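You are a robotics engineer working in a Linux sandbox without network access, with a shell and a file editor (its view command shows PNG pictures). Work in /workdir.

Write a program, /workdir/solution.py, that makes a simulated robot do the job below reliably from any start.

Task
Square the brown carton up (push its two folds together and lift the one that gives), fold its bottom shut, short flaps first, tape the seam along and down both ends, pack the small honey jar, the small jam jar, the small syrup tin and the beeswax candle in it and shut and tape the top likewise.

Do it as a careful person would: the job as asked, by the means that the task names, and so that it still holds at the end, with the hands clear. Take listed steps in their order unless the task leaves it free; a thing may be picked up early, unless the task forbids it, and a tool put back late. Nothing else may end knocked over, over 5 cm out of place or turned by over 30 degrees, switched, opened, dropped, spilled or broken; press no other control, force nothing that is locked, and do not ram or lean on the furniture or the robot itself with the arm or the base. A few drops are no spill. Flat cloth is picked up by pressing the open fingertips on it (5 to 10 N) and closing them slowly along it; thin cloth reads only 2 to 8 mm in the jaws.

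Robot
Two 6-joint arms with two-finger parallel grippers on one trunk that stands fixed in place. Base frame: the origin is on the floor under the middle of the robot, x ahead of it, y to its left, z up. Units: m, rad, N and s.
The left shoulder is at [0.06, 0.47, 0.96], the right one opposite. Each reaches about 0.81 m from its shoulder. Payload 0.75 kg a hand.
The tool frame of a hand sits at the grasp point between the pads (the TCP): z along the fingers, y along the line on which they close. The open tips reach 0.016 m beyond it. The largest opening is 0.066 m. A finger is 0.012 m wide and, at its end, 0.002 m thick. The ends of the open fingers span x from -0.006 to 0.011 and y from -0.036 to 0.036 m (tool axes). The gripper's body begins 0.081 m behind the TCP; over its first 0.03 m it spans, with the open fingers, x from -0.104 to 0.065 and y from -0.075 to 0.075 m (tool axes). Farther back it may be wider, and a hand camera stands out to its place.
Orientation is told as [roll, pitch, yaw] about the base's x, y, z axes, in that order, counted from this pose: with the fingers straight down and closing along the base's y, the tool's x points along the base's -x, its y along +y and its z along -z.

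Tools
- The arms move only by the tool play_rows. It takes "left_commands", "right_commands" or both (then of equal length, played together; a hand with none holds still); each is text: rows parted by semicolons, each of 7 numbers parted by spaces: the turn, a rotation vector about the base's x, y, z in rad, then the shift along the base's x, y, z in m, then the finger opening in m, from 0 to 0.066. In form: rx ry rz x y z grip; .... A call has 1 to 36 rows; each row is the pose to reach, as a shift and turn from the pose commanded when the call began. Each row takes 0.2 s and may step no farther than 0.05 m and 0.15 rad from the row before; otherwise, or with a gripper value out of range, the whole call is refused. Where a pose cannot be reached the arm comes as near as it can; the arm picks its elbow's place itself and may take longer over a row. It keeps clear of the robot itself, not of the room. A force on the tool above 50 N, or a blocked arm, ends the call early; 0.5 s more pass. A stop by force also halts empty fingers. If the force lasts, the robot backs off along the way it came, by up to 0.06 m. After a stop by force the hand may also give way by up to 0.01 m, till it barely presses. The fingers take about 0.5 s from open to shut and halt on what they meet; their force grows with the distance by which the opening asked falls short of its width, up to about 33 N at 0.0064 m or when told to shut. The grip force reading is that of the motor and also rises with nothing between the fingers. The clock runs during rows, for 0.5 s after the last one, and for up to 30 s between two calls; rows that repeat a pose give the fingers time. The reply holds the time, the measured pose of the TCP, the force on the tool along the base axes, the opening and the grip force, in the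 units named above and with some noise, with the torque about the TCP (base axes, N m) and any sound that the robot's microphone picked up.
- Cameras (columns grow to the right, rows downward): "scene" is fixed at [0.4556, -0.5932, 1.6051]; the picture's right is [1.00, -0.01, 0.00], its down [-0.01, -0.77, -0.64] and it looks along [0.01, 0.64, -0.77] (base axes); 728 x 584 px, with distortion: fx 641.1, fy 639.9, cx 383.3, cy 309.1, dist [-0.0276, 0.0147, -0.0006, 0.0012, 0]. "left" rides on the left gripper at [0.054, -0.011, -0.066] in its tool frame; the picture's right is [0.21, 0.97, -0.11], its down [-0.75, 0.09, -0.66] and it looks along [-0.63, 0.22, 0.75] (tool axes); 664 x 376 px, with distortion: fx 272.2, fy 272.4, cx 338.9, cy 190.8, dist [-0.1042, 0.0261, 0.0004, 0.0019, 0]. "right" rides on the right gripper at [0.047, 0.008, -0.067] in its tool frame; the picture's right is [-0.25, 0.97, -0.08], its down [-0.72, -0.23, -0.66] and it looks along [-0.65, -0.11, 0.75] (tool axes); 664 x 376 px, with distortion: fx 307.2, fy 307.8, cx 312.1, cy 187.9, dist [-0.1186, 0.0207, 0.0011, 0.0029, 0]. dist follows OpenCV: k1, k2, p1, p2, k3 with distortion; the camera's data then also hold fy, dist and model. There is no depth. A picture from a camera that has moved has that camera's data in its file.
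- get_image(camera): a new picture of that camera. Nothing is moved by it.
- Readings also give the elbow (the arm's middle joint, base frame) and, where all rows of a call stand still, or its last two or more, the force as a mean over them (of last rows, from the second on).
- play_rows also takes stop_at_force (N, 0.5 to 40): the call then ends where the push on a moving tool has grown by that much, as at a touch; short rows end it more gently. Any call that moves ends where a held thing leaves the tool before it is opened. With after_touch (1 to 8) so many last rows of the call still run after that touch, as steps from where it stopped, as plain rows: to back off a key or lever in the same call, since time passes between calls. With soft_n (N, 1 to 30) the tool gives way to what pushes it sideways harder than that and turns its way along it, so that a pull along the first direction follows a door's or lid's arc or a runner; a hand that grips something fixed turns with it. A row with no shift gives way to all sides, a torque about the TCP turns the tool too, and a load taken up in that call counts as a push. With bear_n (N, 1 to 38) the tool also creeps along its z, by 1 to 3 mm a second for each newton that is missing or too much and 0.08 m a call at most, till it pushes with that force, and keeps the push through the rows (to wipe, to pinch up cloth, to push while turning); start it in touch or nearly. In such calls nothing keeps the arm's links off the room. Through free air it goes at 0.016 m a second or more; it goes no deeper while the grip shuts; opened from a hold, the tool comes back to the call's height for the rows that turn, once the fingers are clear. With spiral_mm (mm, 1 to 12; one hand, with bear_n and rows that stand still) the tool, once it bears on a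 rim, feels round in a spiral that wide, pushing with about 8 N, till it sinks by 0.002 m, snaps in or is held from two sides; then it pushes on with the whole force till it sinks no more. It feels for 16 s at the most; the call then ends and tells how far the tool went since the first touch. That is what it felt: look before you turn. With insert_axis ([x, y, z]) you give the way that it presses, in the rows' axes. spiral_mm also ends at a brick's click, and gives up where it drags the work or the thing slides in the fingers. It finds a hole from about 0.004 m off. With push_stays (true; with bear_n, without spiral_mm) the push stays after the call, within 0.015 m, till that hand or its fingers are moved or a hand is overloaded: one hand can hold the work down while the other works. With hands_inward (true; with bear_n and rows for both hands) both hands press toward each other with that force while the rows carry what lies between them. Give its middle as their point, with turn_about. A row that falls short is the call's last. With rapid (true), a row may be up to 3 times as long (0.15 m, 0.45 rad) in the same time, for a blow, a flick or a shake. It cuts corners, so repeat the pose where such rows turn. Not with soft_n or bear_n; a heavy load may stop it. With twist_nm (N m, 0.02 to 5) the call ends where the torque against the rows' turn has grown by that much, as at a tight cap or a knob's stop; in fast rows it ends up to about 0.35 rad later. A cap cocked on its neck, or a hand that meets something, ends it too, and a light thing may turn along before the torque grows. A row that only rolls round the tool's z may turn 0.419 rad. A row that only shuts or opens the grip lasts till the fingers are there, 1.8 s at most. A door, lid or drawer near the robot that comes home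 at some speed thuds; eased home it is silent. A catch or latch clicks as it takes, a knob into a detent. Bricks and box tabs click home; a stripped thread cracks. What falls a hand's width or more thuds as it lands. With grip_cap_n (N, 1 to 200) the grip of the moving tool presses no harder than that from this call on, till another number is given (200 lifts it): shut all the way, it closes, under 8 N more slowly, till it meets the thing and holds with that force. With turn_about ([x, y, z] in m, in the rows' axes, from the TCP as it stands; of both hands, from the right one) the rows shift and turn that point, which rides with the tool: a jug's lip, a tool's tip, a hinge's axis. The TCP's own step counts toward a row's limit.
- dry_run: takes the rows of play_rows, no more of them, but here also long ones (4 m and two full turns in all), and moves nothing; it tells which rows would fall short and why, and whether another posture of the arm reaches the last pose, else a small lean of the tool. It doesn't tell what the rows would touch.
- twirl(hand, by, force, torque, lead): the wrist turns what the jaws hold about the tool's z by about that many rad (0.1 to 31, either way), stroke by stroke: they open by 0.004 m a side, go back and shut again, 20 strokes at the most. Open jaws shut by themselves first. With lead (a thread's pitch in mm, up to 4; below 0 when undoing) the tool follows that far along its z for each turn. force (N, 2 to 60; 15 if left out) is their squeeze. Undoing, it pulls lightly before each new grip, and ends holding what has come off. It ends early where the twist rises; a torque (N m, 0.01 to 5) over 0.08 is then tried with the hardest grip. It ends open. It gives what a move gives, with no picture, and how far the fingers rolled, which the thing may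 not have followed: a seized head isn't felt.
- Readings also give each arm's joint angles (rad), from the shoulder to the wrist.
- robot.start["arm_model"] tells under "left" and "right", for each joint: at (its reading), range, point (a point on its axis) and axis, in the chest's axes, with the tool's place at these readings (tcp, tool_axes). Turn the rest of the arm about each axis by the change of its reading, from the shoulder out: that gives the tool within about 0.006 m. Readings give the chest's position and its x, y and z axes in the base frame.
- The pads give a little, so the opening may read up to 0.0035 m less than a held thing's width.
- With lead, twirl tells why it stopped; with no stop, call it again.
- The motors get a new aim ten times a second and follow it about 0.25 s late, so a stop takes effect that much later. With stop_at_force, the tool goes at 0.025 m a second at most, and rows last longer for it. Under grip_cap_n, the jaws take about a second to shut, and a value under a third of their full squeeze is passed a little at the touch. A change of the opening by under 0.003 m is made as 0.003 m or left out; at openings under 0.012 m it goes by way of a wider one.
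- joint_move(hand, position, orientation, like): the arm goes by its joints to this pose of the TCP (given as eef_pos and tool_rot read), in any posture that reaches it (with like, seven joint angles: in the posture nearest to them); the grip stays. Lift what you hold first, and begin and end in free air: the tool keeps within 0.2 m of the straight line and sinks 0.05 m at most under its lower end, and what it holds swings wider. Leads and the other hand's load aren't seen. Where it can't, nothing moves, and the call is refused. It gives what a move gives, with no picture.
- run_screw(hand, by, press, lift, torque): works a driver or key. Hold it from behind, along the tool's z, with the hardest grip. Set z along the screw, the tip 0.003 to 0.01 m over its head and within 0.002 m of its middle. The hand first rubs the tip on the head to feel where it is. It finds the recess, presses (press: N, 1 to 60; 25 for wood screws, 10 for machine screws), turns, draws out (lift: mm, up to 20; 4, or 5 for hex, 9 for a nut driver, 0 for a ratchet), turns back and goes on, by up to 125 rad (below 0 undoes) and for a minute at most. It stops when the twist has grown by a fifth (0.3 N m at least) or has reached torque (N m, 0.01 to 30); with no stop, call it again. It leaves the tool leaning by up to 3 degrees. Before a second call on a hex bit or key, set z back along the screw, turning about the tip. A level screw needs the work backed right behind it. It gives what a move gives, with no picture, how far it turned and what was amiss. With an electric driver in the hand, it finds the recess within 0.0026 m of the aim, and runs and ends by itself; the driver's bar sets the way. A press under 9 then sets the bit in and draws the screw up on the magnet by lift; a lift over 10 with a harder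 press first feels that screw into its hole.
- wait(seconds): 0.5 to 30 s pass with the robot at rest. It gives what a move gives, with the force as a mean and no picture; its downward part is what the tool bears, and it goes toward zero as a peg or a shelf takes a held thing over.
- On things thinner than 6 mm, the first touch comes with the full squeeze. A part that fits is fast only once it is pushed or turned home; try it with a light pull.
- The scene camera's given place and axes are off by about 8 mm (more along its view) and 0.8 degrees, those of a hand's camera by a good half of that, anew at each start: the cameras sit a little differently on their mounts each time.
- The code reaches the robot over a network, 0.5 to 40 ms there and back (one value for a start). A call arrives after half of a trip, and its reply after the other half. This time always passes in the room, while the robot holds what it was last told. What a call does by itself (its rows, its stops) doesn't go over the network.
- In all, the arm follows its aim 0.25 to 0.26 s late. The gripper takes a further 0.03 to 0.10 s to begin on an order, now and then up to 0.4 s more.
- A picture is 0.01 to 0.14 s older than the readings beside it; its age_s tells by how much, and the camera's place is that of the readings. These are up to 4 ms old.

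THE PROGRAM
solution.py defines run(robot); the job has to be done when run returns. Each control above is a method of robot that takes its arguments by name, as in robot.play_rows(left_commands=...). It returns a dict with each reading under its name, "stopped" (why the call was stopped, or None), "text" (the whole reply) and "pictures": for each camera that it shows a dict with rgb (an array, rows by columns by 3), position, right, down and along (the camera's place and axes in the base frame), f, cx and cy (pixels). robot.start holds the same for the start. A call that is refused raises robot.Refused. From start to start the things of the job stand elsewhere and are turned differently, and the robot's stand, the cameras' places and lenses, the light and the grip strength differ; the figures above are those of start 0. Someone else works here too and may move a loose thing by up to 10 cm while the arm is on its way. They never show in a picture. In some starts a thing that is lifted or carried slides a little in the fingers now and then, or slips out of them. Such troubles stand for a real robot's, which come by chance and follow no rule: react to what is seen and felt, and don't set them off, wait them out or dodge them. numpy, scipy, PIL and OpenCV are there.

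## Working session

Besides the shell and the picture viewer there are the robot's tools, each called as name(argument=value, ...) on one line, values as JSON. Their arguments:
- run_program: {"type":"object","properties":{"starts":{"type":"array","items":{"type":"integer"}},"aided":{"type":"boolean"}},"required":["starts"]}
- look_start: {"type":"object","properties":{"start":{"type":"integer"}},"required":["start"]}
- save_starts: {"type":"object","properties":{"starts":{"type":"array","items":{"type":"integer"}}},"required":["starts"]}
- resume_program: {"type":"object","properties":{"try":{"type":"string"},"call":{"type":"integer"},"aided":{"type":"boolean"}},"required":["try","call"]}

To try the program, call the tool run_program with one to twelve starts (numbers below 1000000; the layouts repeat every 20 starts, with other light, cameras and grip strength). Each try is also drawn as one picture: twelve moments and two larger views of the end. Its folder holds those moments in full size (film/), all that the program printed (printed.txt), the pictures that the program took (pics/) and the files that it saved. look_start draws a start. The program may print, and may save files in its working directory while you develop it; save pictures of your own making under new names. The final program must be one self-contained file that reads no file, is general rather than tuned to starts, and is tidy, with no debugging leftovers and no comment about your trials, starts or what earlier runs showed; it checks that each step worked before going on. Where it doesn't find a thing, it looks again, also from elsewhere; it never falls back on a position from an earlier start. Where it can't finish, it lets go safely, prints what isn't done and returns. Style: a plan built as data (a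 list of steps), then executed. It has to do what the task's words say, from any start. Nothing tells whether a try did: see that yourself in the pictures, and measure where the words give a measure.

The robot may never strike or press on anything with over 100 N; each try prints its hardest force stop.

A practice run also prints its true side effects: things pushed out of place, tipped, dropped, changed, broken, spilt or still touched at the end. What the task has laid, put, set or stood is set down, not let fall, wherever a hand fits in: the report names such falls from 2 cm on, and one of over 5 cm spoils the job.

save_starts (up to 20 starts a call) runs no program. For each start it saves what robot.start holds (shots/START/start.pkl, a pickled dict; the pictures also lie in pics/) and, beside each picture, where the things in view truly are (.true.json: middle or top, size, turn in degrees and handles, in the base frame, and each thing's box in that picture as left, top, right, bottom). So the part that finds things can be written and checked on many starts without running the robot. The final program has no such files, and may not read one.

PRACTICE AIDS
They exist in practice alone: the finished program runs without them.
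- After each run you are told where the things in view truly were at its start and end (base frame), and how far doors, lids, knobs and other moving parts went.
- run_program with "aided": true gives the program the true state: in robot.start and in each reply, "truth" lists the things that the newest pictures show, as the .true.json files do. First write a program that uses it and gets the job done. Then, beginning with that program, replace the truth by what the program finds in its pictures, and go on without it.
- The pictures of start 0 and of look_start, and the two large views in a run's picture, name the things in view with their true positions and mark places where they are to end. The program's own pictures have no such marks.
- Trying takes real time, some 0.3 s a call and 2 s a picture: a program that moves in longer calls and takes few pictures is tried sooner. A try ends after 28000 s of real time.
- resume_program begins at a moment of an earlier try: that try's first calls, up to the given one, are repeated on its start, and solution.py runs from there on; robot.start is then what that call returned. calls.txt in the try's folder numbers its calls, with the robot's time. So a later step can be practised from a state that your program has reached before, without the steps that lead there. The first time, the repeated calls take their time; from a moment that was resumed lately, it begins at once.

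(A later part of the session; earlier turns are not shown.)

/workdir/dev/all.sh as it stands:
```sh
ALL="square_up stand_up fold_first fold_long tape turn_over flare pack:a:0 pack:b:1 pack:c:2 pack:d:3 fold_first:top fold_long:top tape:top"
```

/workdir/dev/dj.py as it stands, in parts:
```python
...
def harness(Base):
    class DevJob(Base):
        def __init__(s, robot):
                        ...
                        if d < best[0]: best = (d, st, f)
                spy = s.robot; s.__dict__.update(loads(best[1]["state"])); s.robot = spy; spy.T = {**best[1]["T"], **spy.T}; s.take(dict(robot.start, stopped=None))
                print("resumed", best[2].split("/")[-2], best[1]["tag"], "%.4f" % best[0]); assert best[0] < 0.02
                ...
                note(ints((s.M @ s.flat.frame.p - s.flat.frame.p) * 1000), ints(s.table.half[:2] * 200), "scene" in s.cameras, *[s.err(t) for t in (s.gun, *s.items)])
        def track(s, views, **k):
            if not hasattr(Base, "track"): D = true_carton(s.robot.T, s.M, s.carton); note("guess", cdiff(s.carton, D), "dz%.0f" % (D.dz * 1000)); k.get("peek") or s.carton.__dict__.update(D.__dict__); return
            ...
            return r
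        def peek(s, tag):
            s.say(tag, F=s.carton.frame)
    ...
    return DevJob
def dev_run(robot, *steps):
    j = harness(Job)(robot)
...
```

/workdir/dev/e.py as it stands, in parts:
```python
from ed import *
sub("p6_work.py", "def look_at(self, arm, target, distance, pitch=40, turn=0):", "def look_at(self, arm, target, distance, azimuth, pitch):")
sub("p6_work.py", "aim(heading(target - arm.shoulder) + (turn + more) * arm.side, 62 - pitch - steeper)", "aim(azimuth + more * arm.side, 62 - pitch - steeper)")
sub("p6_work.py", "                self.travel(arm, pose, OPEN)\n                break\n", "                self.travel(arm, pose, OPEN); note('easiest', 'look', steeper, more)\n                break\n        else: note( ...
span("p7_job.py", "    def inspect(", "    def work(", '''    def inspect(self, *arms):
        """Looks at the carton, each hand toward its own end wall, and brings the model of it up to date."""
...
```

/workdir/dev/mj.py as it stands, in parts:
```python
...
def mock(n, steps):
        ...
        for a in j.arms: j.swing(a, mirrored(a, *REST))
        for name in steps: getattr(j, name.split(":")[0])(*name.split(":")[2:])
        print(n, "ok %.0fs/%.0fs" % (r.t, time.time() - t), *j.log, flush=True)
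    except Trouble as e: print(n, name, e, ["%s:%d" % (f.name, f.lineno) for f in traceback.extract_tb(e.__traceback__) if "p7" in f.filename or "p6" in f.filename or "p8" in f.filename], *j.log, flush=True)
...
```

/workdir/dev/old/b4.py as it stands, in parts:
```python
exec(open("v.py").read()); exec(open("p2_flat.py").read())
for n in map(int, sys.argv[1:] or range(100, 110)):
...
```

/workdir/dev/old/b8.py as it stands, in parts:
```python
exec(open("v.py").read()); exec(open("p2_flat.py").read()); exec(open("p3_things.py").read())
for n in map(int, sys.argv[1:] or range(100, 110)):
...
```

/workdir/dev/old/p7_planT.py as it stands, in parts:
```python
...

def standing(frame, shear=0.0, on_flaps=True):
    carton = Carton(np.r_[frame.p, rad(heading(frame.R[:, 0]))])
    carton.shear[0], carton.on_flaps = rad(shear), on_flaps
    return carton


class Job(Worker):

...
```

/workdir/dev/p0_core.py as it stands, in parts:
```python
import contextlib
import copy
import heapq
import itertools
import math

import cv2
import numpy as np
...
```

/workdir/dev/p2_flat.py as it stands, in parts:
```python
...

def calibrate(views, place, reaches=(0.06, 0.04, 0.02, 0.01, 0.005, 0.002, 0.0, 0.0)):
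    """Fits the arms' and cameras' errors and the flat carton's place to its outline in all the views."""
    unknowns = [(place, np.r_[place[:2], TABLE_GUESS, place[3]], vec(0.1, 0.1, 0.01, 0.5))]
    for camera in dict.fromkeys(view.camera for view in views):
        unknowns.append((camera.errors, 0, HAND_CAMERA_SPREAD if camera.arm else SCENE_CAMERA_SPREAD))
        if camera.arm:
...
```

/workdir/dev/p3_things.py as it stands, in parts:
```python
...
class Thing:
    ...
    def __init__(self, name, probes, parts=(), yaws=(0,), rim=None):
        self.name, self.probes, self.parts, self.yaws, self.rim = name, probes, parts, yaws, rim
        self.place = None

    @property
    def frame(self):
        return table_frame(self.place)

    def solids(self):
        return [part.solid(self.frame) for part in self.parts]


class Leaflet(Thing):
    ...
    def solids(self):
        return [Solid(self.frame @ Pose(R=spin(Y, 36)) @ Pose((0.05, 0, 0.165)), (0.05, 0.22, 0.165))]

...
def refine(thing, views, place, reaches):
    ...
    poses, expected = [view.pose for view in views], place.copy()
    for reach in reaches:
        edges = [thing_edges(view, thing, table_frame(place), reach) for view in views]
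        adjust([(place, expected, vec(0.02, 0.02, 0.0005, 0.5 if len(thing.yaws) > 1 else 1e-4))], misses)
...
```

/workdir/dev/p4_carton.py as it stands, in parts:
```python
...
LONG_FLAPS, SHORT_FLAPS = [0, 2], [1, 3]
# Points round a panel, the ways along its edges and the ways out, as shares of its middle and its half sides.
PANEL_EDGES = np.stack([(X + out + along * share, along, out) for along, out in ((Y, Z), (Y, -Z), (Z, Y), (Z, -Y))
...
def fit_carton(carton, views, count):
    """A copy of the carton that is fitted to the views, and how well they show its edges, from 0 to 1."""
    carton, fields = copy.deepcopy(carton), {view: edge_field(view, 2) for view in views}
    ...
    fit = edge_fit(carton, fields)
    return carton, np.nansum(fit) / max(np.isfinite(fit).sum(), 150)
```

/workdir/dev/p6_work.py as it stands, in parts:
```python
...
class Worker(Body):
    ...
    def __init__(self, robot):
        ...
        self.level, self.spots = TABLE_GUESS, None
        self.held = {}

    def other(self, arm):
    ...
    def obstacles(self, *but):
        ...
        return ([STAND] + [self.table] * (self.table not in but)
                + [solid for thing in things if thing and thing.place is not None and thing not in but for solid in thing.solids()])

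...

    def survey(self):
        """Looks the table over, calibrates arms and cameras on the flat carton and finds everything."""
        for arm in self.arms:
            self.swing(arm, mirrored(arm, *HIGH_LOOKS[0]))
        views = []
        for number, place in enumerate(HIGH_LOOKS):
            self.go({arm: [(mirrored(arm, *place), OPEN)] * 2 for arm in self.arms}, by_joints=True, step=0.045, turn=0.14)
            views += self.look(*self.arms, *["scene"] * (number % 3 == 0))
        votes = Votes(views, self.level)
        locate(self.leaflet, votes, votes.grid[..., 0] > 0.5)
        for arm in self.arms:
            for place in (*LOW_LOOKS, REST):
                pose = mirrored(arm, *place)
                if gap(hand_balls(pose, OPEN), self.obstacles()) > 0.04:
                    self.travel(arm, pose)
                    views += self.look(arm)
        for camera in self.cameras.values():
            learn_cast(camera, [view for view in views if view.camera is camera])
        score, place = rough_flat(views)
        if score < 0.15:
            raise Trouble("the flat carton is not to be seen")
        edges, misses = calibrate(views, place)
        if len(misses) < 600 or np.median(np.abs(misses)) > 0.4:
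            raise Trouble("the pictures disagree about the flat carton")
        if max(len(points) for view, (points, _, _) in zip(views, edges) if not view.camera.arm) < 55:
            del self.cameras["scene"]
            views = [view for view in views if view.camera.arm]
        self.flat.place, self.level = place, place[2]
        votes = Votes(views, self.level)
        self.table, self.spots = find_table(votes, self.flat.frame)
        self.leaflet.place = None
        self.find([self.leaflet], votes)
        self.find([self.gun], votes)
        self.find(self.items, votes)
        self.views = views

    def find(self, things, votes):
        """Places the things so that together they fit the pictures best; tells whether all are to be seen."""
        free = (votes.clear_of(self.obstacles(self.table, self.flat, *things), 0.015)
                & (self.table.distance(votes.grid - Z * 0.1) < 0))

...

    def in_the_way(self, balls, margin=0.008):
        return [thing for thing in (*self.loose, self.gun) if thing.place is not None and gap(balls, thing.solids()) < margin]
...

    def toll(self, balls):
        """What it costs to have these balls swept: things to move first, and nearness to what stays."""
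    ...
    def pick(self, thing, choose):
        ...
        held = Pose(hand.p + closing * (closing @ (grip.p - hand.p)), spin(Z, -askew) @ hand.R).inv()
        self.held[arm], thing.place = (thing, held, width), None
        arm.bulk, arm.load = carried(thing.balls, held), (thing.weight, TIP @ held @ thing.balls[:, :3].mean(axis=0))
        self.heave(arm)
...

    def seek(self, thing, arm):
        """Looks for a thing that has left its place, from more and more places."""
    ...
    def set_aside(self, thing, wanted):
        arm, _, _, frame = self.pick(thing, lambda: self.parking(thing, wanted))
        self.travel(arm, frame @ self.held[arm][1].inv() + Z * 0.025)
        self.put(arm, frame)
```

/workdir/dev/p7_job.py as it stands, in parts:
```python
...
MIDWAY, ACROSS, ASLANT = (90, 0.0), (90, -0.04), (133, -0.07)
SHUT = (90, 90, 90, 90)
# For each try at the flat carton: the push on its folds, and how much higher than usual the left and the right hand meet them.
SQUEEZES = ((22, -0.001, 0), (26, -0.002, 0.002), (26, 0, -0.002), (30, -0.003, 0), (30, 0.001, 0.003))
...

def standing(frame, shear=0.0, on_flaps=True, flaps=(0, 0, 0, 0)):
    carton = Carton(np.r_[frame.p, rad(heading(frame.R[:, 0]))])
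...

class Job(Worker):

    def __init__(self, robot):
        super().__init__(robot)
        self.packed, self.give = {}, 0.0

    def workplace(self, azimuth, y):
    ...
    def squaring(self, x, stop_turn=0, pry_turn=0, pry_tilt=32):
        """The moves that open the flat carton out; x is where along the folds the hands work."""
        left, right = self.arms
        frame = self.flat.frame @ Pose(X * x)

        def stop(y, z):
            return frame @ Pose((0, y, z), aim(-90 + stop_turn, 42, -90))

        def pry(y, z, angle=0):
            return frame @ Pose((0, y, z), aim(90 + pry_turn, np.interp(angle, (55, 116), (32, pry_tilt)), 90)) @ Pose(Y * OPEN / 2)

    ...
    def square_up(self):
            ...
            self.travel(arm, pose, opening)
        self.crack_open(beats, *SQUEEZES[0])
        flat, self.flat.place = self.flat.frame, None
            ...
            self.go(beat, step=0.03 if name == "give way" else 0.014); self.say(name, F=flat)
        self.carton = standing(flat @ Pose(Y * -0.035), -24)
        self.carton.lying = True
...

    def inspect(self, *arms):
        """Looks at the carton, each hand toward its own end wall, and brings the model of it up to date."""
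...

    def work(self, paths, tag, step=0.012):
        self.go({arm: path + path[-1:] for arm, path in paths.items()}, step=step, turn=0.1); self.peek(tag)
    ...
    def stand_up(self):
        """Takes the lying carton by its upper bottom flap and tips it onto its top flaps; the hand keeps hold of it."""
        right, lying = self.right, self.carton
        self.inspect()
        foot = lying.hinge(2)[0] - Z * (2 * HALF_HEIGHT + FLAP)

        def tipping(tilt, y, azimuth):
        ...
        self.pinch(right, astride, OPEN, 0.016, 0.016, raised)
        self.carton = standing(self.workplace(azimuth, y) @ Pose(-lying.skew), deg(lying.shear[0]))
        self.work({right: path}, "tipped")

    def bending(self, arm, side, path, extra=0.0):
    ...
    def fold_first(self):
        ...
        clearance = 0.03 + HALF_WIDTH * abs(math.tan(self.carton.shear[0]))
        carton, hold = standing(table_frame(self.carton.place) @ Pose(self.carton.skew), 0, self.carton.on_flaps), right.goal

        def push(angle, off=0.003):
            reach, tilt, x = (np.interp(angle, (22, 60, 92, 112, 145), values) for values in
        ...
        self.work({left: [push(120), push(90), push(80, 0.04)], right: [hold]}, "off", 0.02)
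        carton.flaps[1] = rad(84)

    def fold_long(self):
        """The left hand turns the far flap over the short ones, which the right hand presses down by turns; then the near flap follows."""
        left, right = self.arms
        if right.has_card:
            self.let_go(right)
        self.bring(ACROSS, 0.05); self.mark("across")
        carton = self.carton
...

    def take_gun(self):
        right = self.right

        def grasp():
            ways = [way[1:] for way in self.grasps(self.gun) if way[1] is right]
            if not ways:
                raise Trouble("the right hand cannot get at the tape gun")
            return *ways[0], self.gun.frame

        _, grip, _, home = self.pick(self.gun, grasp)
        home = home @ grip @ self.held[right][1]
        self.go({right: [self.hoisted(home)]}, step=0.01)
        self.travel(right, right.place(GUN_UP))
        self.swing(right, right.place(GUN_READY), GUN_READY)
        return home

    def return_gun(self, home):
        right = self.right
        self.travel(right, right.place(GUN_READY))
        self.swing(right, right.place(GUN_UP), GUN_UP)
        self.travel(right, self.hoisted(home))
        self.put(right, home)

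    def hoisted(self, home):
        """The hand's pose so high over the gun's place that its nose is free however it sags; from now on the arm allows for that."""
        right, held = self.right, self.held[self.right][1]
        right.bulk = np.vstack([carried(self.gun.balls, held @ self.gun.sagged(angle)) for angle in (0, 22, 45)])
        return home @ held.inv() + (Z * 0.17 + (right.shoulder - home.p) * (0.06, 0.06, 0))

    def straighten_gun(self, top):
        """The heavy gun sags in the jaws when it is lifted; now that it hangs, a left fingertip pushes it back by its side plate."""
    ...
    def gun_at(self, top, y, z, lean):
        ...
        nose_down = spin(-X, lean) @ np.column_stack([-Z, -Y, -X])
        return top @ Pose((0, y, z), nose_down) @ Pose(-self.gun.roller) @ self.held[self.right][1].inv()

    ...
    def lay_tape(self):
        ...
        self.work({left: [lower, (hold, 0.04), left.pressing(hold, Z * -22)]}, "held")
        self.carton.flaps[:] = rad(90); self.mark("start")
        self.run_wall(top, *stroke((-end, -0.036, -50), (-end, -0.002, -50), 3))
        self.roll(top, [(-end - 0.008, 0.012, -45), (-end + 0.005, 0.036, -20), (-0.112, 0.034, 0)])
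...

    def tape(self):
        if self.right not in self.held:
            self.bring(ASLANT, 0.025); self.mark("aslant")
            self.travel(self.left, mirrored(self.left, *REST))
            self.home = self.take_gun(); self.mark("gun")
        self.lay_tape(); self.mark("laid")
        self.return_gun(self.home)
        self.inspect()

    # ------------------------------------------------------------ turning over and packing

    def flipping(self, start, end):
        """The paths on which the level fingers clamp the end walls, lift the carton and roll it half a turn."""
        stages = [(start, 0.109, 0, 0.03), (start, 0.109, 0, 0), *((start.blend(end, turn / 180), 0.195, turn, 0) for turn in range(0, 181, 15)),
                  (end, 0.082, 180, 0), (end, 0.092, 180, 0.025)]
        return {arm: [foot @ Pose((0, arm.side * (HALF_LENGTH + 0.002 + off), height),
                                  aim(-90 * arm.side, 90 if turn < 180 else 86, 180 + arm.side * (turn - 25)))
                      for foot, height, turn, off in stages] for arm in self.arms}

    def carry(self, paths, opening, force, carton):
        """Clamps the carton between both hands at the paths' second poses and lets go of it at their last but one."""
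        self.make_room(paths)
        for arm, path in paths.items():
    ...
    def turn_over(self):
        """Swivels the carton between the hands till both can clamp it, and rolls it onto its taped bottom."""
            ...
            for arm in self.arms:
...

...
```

```bash
cd /workdir/dev; cp p7_job.py old/p7_before_plan.py; PYTHONPATH=. python3 - <<'E'
from ed import *
# ---- things without a place have no solids
sub("p3_things.py", """        self.place = None

    @property
    def frame(self):
        return table_frame(self.place)

    def solids(self):
        return [part.solid(self.frame) for part in self.parts]
""", """        self.place = self.home = None

    @property
    def frame(self):
        return table_frame(self.place)

    def solids(self):
        return [] if self.place is None else [part.solid(self.frame) for part in self.parts]
""")
sub("p3_things.py", "        return [Solid(self.frame @ Pose(R=spin(Y, 36))", "        return [] if self.place is None else [Solid(self.frame @ Pose(R=spin(Y, 36))")
sub("p6_work.py", "if thing and thing.place is not None and thing not in but", "if thing and thing not in but")
span("p6_work.py", "    def in_the_way(", "    def toll(", """    def in_the_way(self, balls):
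        return [thing for thing in (*self.items, self.gun) if gap(balls, thing.solids()) < 0.008]

""")
# ---- calibration only of the given cameras
sub("p2_flat.py", """def calibrate(views, place, reaches=(0.06, 0.04, 0.02, 0.01, 0.005, 0.002, 0.0, 0.0)):
    \"\"\"Fits the arms' and cameras' errors and the flat carton's place to its outline in all the views.\"\"\"
    unknowns = [(place, np.r_[place[:2], TABLE_GUESS, place[3]], vec(0.1, 0.1, 0.01, 0.5))]
    for camera in dict.fromkeys(view.camera for view in views):
""", """def fit_flat(views, place, cameras=()):
    \"\"\"Fits the flat carton's place to its outline in all the views; with cameras, also its height and their and their arms' errors.\"\"\"
    unknowns = [(place, place.copy(), vec(0.1, 0.1, 0.01 if cameras else 1e-5, 0.5))]
    for camera in cameras:
""")
sub("p2_flat.py", "    for reach in reaches:\n        edges = [flat_edges", "    for reach in (0.06, 0.04, 0.02, 0.01, 0.005, 0.002, 0.0, 0.0):\n        edges = [flat_edges")
span("p6_work.py", "    def survey(self):", "    def find(self", '''    def survey(self):
        """Looks the table over, calibrates arms and cameras on the flat carton and finds everything."""
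        elsewhere = self.attempt * vec(-0.015, 0.02, 0.01, -6, 0, 0)
        for arm in self.arms:
            self.swing(arm, mirrored(arm, *HIGH_LOOKS[0]))
        views, self.flat.place = [], None
        for number, place in enumerate(HIGH_LOOKS + elsewhere):
            self.go({arm: [(mirrored(arm, *place), OPEN)] * 2 for arm in self.arms}, by_joints=True, step=0.045, turn=0.14)
            views += self.look(*self.arms, *["scene"] * (number % 3 == 0))
        votes = Votes(views, self.level)
        locate(self.leaflet, votes, votes.grid[..., 0] > 0.5)
        for arm in self.arms:
            for place in (*LOW_LOOKS + elsewhere, REST):
                pose = mirrored(arm, *place)
                if ease(arm, pose) > 0 and gap(hand_balls(pose, OPEN), self.obstacles()) > 0.04:
                    self.travel(arm, pose)
                    views += self.look(arm)
        for camera in self.cameras.values():
            learn_cast(camera, [view for view in views if view.camera is camera])
        edges = self.find_flat(views, 600, list(self.cameras.values()))
        if not any(len(points) >= 55 and not view.camera.arm for view, (points, _, _) in zip(views, edges)):
            self.cameras.pop("scene", None)
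            views = [view for view in views if view.camera.arm]
        self.level = self.flat.place[2]
        votes = Votes(views, self.level)
        self.table, self.spots = find_table(votes, self.flat.frame)
        self.find([self.leaflet], votes)
        if not (self.find([self.gun], votes) and self.find(self.items, votes)):
            raise Trouble("not all things are to be seen")

    def find_flat(self, views, least, cameras=()):
        """Places the flat carton by at least so many points on its outline, and returns those of each view."""
        score, place = rough_flat(views)
        if score < 0.15:
            raise Trouble("the flat carton is not to be seen")
        place[2] = self.level
        edges, misses = fit_flat(views, place, cameras); note("flat %.2f %d %.2f" % (score, len(misses), np.median(np.abs(misses))))
        if len(misses) < least or np.median(np.abs(misses)) > 0.4 + 0.3 * (not cameras):
            raise Trouble("the pictures disagree about the flat carton")
        self.flat.place = place
        return edges

''')
sub("p6_work.py", "        self.held = {}\n", "        self.held, self.attempt = {}, 0\n")
sub("p6_work.py", "        self.held[arm], thing.place = (thing, held, width), None\n", "        self.held[arm], thing.home, thing.place = (thing, held, width), pose @ held, None\n")
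sub("p6_work.py", """    def seek(self, thing, arm):""", '''    def has_lost(self, arm):
        """Whether the hand has lost what it held; that is then taken to be somewhere below it."""
        thing, held, width = self.held[arm]
        if arm.width < width / 2:
            thing.place = np.r_[(arm.pose @ held).p[:2], self.level, 0]
            self.empty(arm)
        return arm not in self.held

    def seek(self, thing, arm):''')

# ---- the job
sub("p7_job.py", "SHUT = (90, 90, 90, 90)\n", "")
span("p7_job.py", "def standing(", "class Job", '''def standing(frame, shear=0.0, on_flaps=True):
    carton = Carton(np.r_[frame.p, rad(heading(frame.R[:, 0]))])
    carton.shear[0], carton.on_flaps = rad(shear), on_flaps
    return carton


''')
sub("p7_job.py", "        self.packed, self.give = {}, 0.0\n", "        self.packed, self.give, self.tape_aim = {}, 0.0, 0.0\n        self.views, self.inspected = [], None\n")
sub("p7_job.py", """        left, right = self.arms
        x, *pry = self.easiest(""", """        left, right = self.arms
        if self.attempt:
            views, self.carton = self.look("scene"), None
            for arm, place in itertools.product(self.arms, (*HIGH_LOOKS[:3], REST)):
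                self.travel(arm, mirrored(arm, *place), OPEN)
                views += self.look(arm)
            self.find_flat(views, 100)
        x, *pry = self.easiest(""")
sub("p7_job.py", "*SQUEEZES[0])", "*SQUEEZES[self.attempt])")
sub("p7_job.py", "Pose(Y * -0.035), -24)", "Pose(Y * -0.049), -25)")
span("p7_job.py", "    def inspect(self", "    def work(self", '''    def track(self, views):
        """Fits the model of the carton to the views; tells whether they show it."""
        fit, carton = fit_carton(self.carton, views, 4)
        if fit < 0.6 or apart(carton.frame, self.carton.frame) > 0.035:
            fit, carton = max((fit, carton), fit_carton(self.carton, views, 11), key=lambda result: result[0])
        if fit > 0.48:
            self.carton = carton
        self.fit = fit
        return fit > 0.48

    def inspect(self, *arms):
        """Looks at the carton, each hand toward its own end wall, and brings the model of it up to date."""
        if self.inspected == self.reply["clock"]:
            return
        target, self.views = self.carton.frame @ (Z * 0.015), []
        for distance, spread, pitch in ((0.38, 38, 45), (0.43, 55, 60)):
            for arm in arms or self.arms:
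                inward = heading(self.carton.frame.R[:, 1] * -arm.side)
                self.views += self.look_at(arm, target, distance, np.clip(heading(target - arm.shoulder), inward - spread, inward + spread), pitch)
            self.views += self.look("scene")
            if self.track(self.views):
                self.inspected = self.reply["clock"]
                return
        raise Trouble("the carton is not to be seen as it should be")

    def expect(self, shear, *flaps):
        """Checks that the carton is no more out of square than that, and that each flap's angle is within its range."""
        self.inspect(*(arm for arm in self.arms if not arm.has_card))
        if abs(deg(self.carton.shear[0])) > shear:
            raise Trouble("the carton is not square")
        for name, angle, (low, high) in zip(("far", "left", "near", "right"), np.degrees(self.carton.flaps), flaps):
            if not low <= angle <= high:
                raise Trouble(f"the {name} flap stands at {angle:.0f} degrees")

''')
sub("p4_carton.py", "    return carton, np.nansum(fit) / max(np.isfinite(fit).sum(), 150)\n", '''    return np.nansum(fit) / max(np.isfinite(fit).sum(), 150), carton


def tape_seen(carton, views):
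    """For rows of points across the seam, from one end wall over the top to the other: where the views show tape, and where anything."""
    top, end = HALF_HEIGHT + CARD / 2, HALF_LENGTH + CARD / 2
    leg = stroke((0, end, top - 0.012), (0, end, top - 0.03), 3)
    points = carton.frame @ (np.vstack([leg * (1, -1, 1), stroke((0, -0.11, top), (0, 0.11, top), 19), leg])[:, None] + np.outer(ACROSS_SEAM, X))
    taped = shown = False
    for view in views:
        pixels = view.project(points)
        seen = view.holds(pixels) & view.shows(pixels) & ~carton.hides(points.reshape(-1, 3), view.pose.p).reshape(points.shape[:2])
        taped, shown = taped | seen & (view.tones(pixels)[..., :2].sum(axis=-1) > 0.75), shown | seen
    return taped, shown
''')
sub("p4_carton.py", '"""A copy of the carton that is fitted to the views, and how well they show its edges, from 0 to 1."""', '"""How well the views show the edges of a copy of the carton that is fitted to them, from 0 to 1, and that copy."""')
sub("p4_carton.py", "# Points round a panel", "ACROSS_SEAM = np.linspace(-0.048, 0.048, 25)\n# Points round a panel")
sub("p7_job.py", """        right, lying = self.right, self.carton
        self.inspect()
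""", """        self.inspect()
        right, lying = self.right, self.carton
""")
sub("p7_job.py", """        self.carton = standing(self.workplace(azimuth, y) @ Pose(-lying.skew), deg(lying.shear[0]))
        self.work({right: path}, "tipped")
""", """        self.carton = standing(self.workplace(azimuth, y) @ Pose(lying.skew * -0.65), deg(lying.shear[0]) * 0.65)
        try:
            self.work({right: path}, "tipped")
            self.inspect(self.left)
        except Trouble:
            self.carton = lying
            raise
""")
sub("p7_job.py", """        carton, hold = standing(table_frame(self.carton.place) @ Pose(self.carton.skew), 0, self.carton.on_flaps), right.goal
""", """        carton, hold = standing(table_frame(self.carton.place) @ Pose(self.carton.skew), 0, self.carton.on_flaps), right.goal
        carton.flaps = self.carton.flaps
""")
sub("p7_job.py", """        carton.flaps[1] = rad(84)
""", """        carton.flaps[1] = rad(84)
        self.let_go(right)
""")
sub("p7_job.py", """        if right.has_card:
            self.let_go(right)
        self.bring(ACROSS, 0.05)""", """        self.bring(ACROSS, 0.05)""")
span("p7_job.py", "    def take_gun(self):", "    def straighten_gun", '''    def take_gun(self):
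        right = self.right

        def grasp():
            ways = [way[1:] for way in self.grasps(self.gun) if way[1] is right]
            if not ways:
                raise Trouble("the right hand cannot get at the tape gun")
            return ways[0]

        self.pick(self.gun, grasp)
        self.go({right: [self.hoisted()]}, step=0.01)
        self.travel(right, right.place(GUN_UP))
        self.swing(right, right.place(GUN_READY), GUN_READY)

    def return_gun(self):
        right = self.right
        if right.q[4] < 0:
            self.travel(right, right.place(GUN_READY))
            self.swing(right, right.place(GUN_UP), GUN_UP)
        if self.gun.place is None:
            self.travel(right, self.hoisted())
            self.put(right, self.gun.home)

    def hoisted(self):
        """The hand's pose so high over the gun's place that its nose is free however it sags; from now on the arm allows for that."""
        right, held, home = self.right, self.held[self.right][1], self.gun.home
        right.bulk = np.vstack([carried(self.gun.balls, held @ self.gun.sagged(angle)) for angle in (0, 22, 45)])
        return home @ held.inv() + (Z * 0.17 + (right.shoulder - home.p) * (0.06, 0.06, 0))

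''')
sub("p7_job.py", "        return top @ Pose((0, y, z), nose_down)", "        return top @ Pose((self.tape_aim, y, z), nose_down)")
sub("p7_job.py", """        self.carton.flaps[:] = rad(90); self.mark("start")
""", """        self.carton.flaps[:] = rad(90); self.mark("start")
""")
span("p7_job.py", "    def tape(self):", "    # ------------------------------------------------------------ turning", '''    def tape(self):
        if not self.attempt:
            self.tape_aim = 0.005
        if self.right not in self.held:
            self.bring(ASLANT, 0.06 if self.carton.taped else 0.025); self.mark("aslant")
            self.travel(self.left, mirrored(self.left, *REST))
            self.take_gun(); self.mark("gun")
        self.lay_tape()
        self.carton.taped = True; self.mark("laid")
        self.return_gun()

    def check_tape(self):
        """Checks that tape lies over the whole seam and down both ends; if it lies to one side, a next strip is aimed better."""
        self.inspect()
        taped, shown = tape_seen(self.carton, self.views)
        self.tape_aim -= np.sum(taped * ACROSS_SEAM) / max(taped.sum(), 60); note("tape", "".join(".#"[int(a)] if b else " " for a, b in zip(taped[:, 12], shown[:, 12])), "aim %.4f" % self.tape_aim)
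        taped, shown = taped[:, len(ACROSS_SEAM) // 2], shown[:, len(ACROSS_SEAM) // 2]
        self.carton.taped = taped.mean() > 0.3
        if (shown & ~taped).any() or taped.mean() < 0.7:
            raise Trouble("the tape has gaps")

''')
sub("p7_job.py", """            self.carry(paths, OPEN, 0, standing(Pose(self.carton.place[:3]), flaps=SHUT))
""", """            swivelled = copy.deepcopy(self.carton)
            swivelled.place[3] = 0
            self.carry(paths, OPEN, 0, swivelled)
""")
sub("p7_job.py", """        if heading(self.carton.frame.R[:, 1]) > 100:
""", """        self.inspect()
        if heading(self.carton.frame.R[:, 1]) > 100:
""")
sub("p7_job.py", """    def pack(self, number):
        item = self.items[int(number)]
""", """    def pack(self, item):
""")
open("p7_job.py", "a").write('''
    def check_packed(self, item):
        """Checks that the item is to be seen in the carton."""
        self.inspect()

    def clear_hands(self):
        """Takes all push off the hands, sets down what they hold and brings them to rest."""
        for arm in self.arms:
            thing = self.held.get(arm, [None])[0]
            lost = thing and self.has_lost(arm)
            with contextlib.suppress(Trouble):
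                self.move({arm: [arm.pose] + [0.03] * 3 * arm.has_card})
                if arm not in self.held and gap(hand_balls(arm.pose, arm.width), self.obstacles()) < 0.01:
                    self.move({arm: [backed(arm.pose, 0.04) + Z * 0.01]}, step=0.015)
            if arm is self.right:
                self.return_gun()
            if arm in self.held:
                self.set_down(arm, thing.home)
            if lost:
                self.seek(thing, arm)
            self.travel(arm, mirrored(arm, *REST), OPEN)
''')
sub("p6_work.py", """        self.travel(arm, frame @ self.held[arm][1].inv() + Z * 0.025)
""", """        self.set_down(arm, frame)

    def set_down(self, arm, frame):
        self.travel(arm, frame @ self.held[arm][1].inv() + Z * 0.025)
""")
open("p8_plan.py", "w").write('''

# ---------------------------------------------------------------- the plan

Step = collections.namedtuple("Step", "name act check tries", defaults=(None, 3))
# Ranges of a flap's angle.
UP, OUT, HALF_DOWN, DOWN_IN = (-45, 30), (-45, 3), (32, 100), (68, 140)


def make_plan(job):
    def shutting(face):
        return [Step(f"fold the {face}'s first short flap", job.fold_first, partial(job.expect, 6, UP, DOWN_IN, UP)),
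                Step(f"fold the {face}'s other flaps", job.fold_long, partial(job.expect, 6, HALF_DOWN, DOWN_IN, HALF_DOWN, DOWN_IN)),
                Step(f"tape the {face}", job.tape, job.check_tape)]

    return [Step("find the carton, the things and the tape gun", job.survey),
            Step("square the carton up", job.square_up, partial(job.expect, 60), len(SQUEEZES)),
            Step("stand the carton bottom up", job.stand_up, partial(job.expect, 50)),
            *shutting("bottom"),
            Step("turn the carton over", job.turn_over, partial(job.expect, 8, UP, UP, UP, UP)),
            Step("bend the top's long flaps out", job.flare, partial(job.expect, 8, OUT, UP, OUT, UP)),
            *(Step(f"pack the {item.name}", partial(job.pack, item), partial(job.check_packed, item)) for item in job.items),
            *shutting("top"),
            Step("take the hands clear", job.clear_hands)]


def succeeds(job, name, *actions):
    """Runs the actions till one of them fails, and tells what went wrong."""
    try:
        for action in filter(None, actions):
            action()
    except (Trouble, job.robot.Refused) as trouble:
        print(f"Could not {name}: {trouble}"); note("TROUBLE", name, trouble, [f.lineno for f in traceback.extract_tb(trouble.__traceback__)][1:])
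        return False
    return True


def carry_out(job, step):
    for job.attempt in range(step.tries):
        if succeeds(job, step.name, step.act, step.check):
            return True
        if not any(succeeds(job, "take the hands clear", job.clear_hands) for _ in range(3)):
            break
    return False


def run(robot):
    job = Job(robot)
    undone = list(itertools.dropwhile(partial(carry_out, job), make_plan(job)))
    print("Not done: " + "; ".join(step.name for step in undone) if undone else "The job is done.")
''')
sub("p0_core.py", "import contextlib\n", "import collections\nimport contextlib\n")
sub("p0_core.py", "import math\n", "import math\nfrom functools import partial\n")
span("dj.py", "        def track(s, views", "        def peek", '''        def track(s, views):
            g = s.carton; r = super().track(views)
            try: note("track %.2f" % s.fit, "moved%.0f" % (apart(g.frame, s.carton.frame) * 1000), cdiff(s.carton, true_carton(s.robot.T, s.M, s.carton)) if s.robot.T else cdiff(s.carton, g))
            except KeyError: pass
            return r
''')
span("dj.py", "def dev_run(", None, '''TAGS = "survey square_up stand_up fold_first fold_long tape turn_over flare pack:a:0 pack:b:1 pack:c:2 pack:d:3 fold_first:top fold_long:top tape:top clear".split()
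def dev_run(robot, last="clear"):
    j = harness(Job)(robot)
    for name, step in zip(TAGS, make_plan(j)):
        if name not in j.done:
            if not carry_out(j, step): print("NOT DONE", name); break
            j.done.append(name); j.mark(name)
        if name == last: print("reached", last); break
    return j
''')
sub("dj.py", "spy = s.robot; s.__dict__.update(loads(best[1][\"state\"]));", "spy = s.robot; s.__dict__.update(loads(best[1][\"state\"])); s.inspected = None;")
sub("mj.py", "        for name in steps: getattr(j, name.split(\":\")[0])(*name.split(\":\")[2:])\n", "        for name, step in zip(TAGS, make_plan(j)):\n            if name in steps: step.act()\n")
E
cat > mkd <<'E'
#!/bin/bash
# mkd [last step] : dev solution with the harness
cd /workdir/dev; (cat p[0-9]_*.py dj.py; echo "def run(robot): dev_run(robot, \"${1:-clear}\")") > ../solution.py; python3 -m py_compile ../solution.py; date
E
sed -i 's/tape:top"/tape:top clear"/' all.sh; sed -i 's/return fit_carton(C or g\["guess"\], ready(g), count)/return fit_carton(C or g["guess"], ready(g), count)[::-1]/' tk.py; grep -n "calibrate\|\.loose" p*.py dj.py; ./m3 | cut -c1-400
```

```text
p6_work.py:94:        """Looks the table over, calibrates arms and cameras on the flat carton and finds everything."""
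0: dragd dragd (15,1000)l dragd (13,4)r dragd (17,17)l dragd (17,0)r dragd; 1: dragd dragd (14,1000)r dragd (17,-4)l (17,23)l dragd (17,0)r dragd; 2: dragd dragd (15,1000)l dragd (13,4)r (16,18)l (17,0)r dragd; 3: dragd dragd (15,1000)r dragd (17,-4)l (17,23)l dragd (17,0)r dragd; 4: dragd dragd (14,1000)r dragd (17,-4)l (17,23)l dragd (17,0)r dragd; 5: dragd dragd (14,1000)r dragd (17,-4)l (16,11
```

```bash
cd /workdir/dev; grep -c " ok " /tmp/a.txt /tmp/b.txt; ./mkd
```

```text
/tmp/a.txt:10
/tmp/b.txt:10
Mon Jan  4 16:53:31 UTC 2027
```

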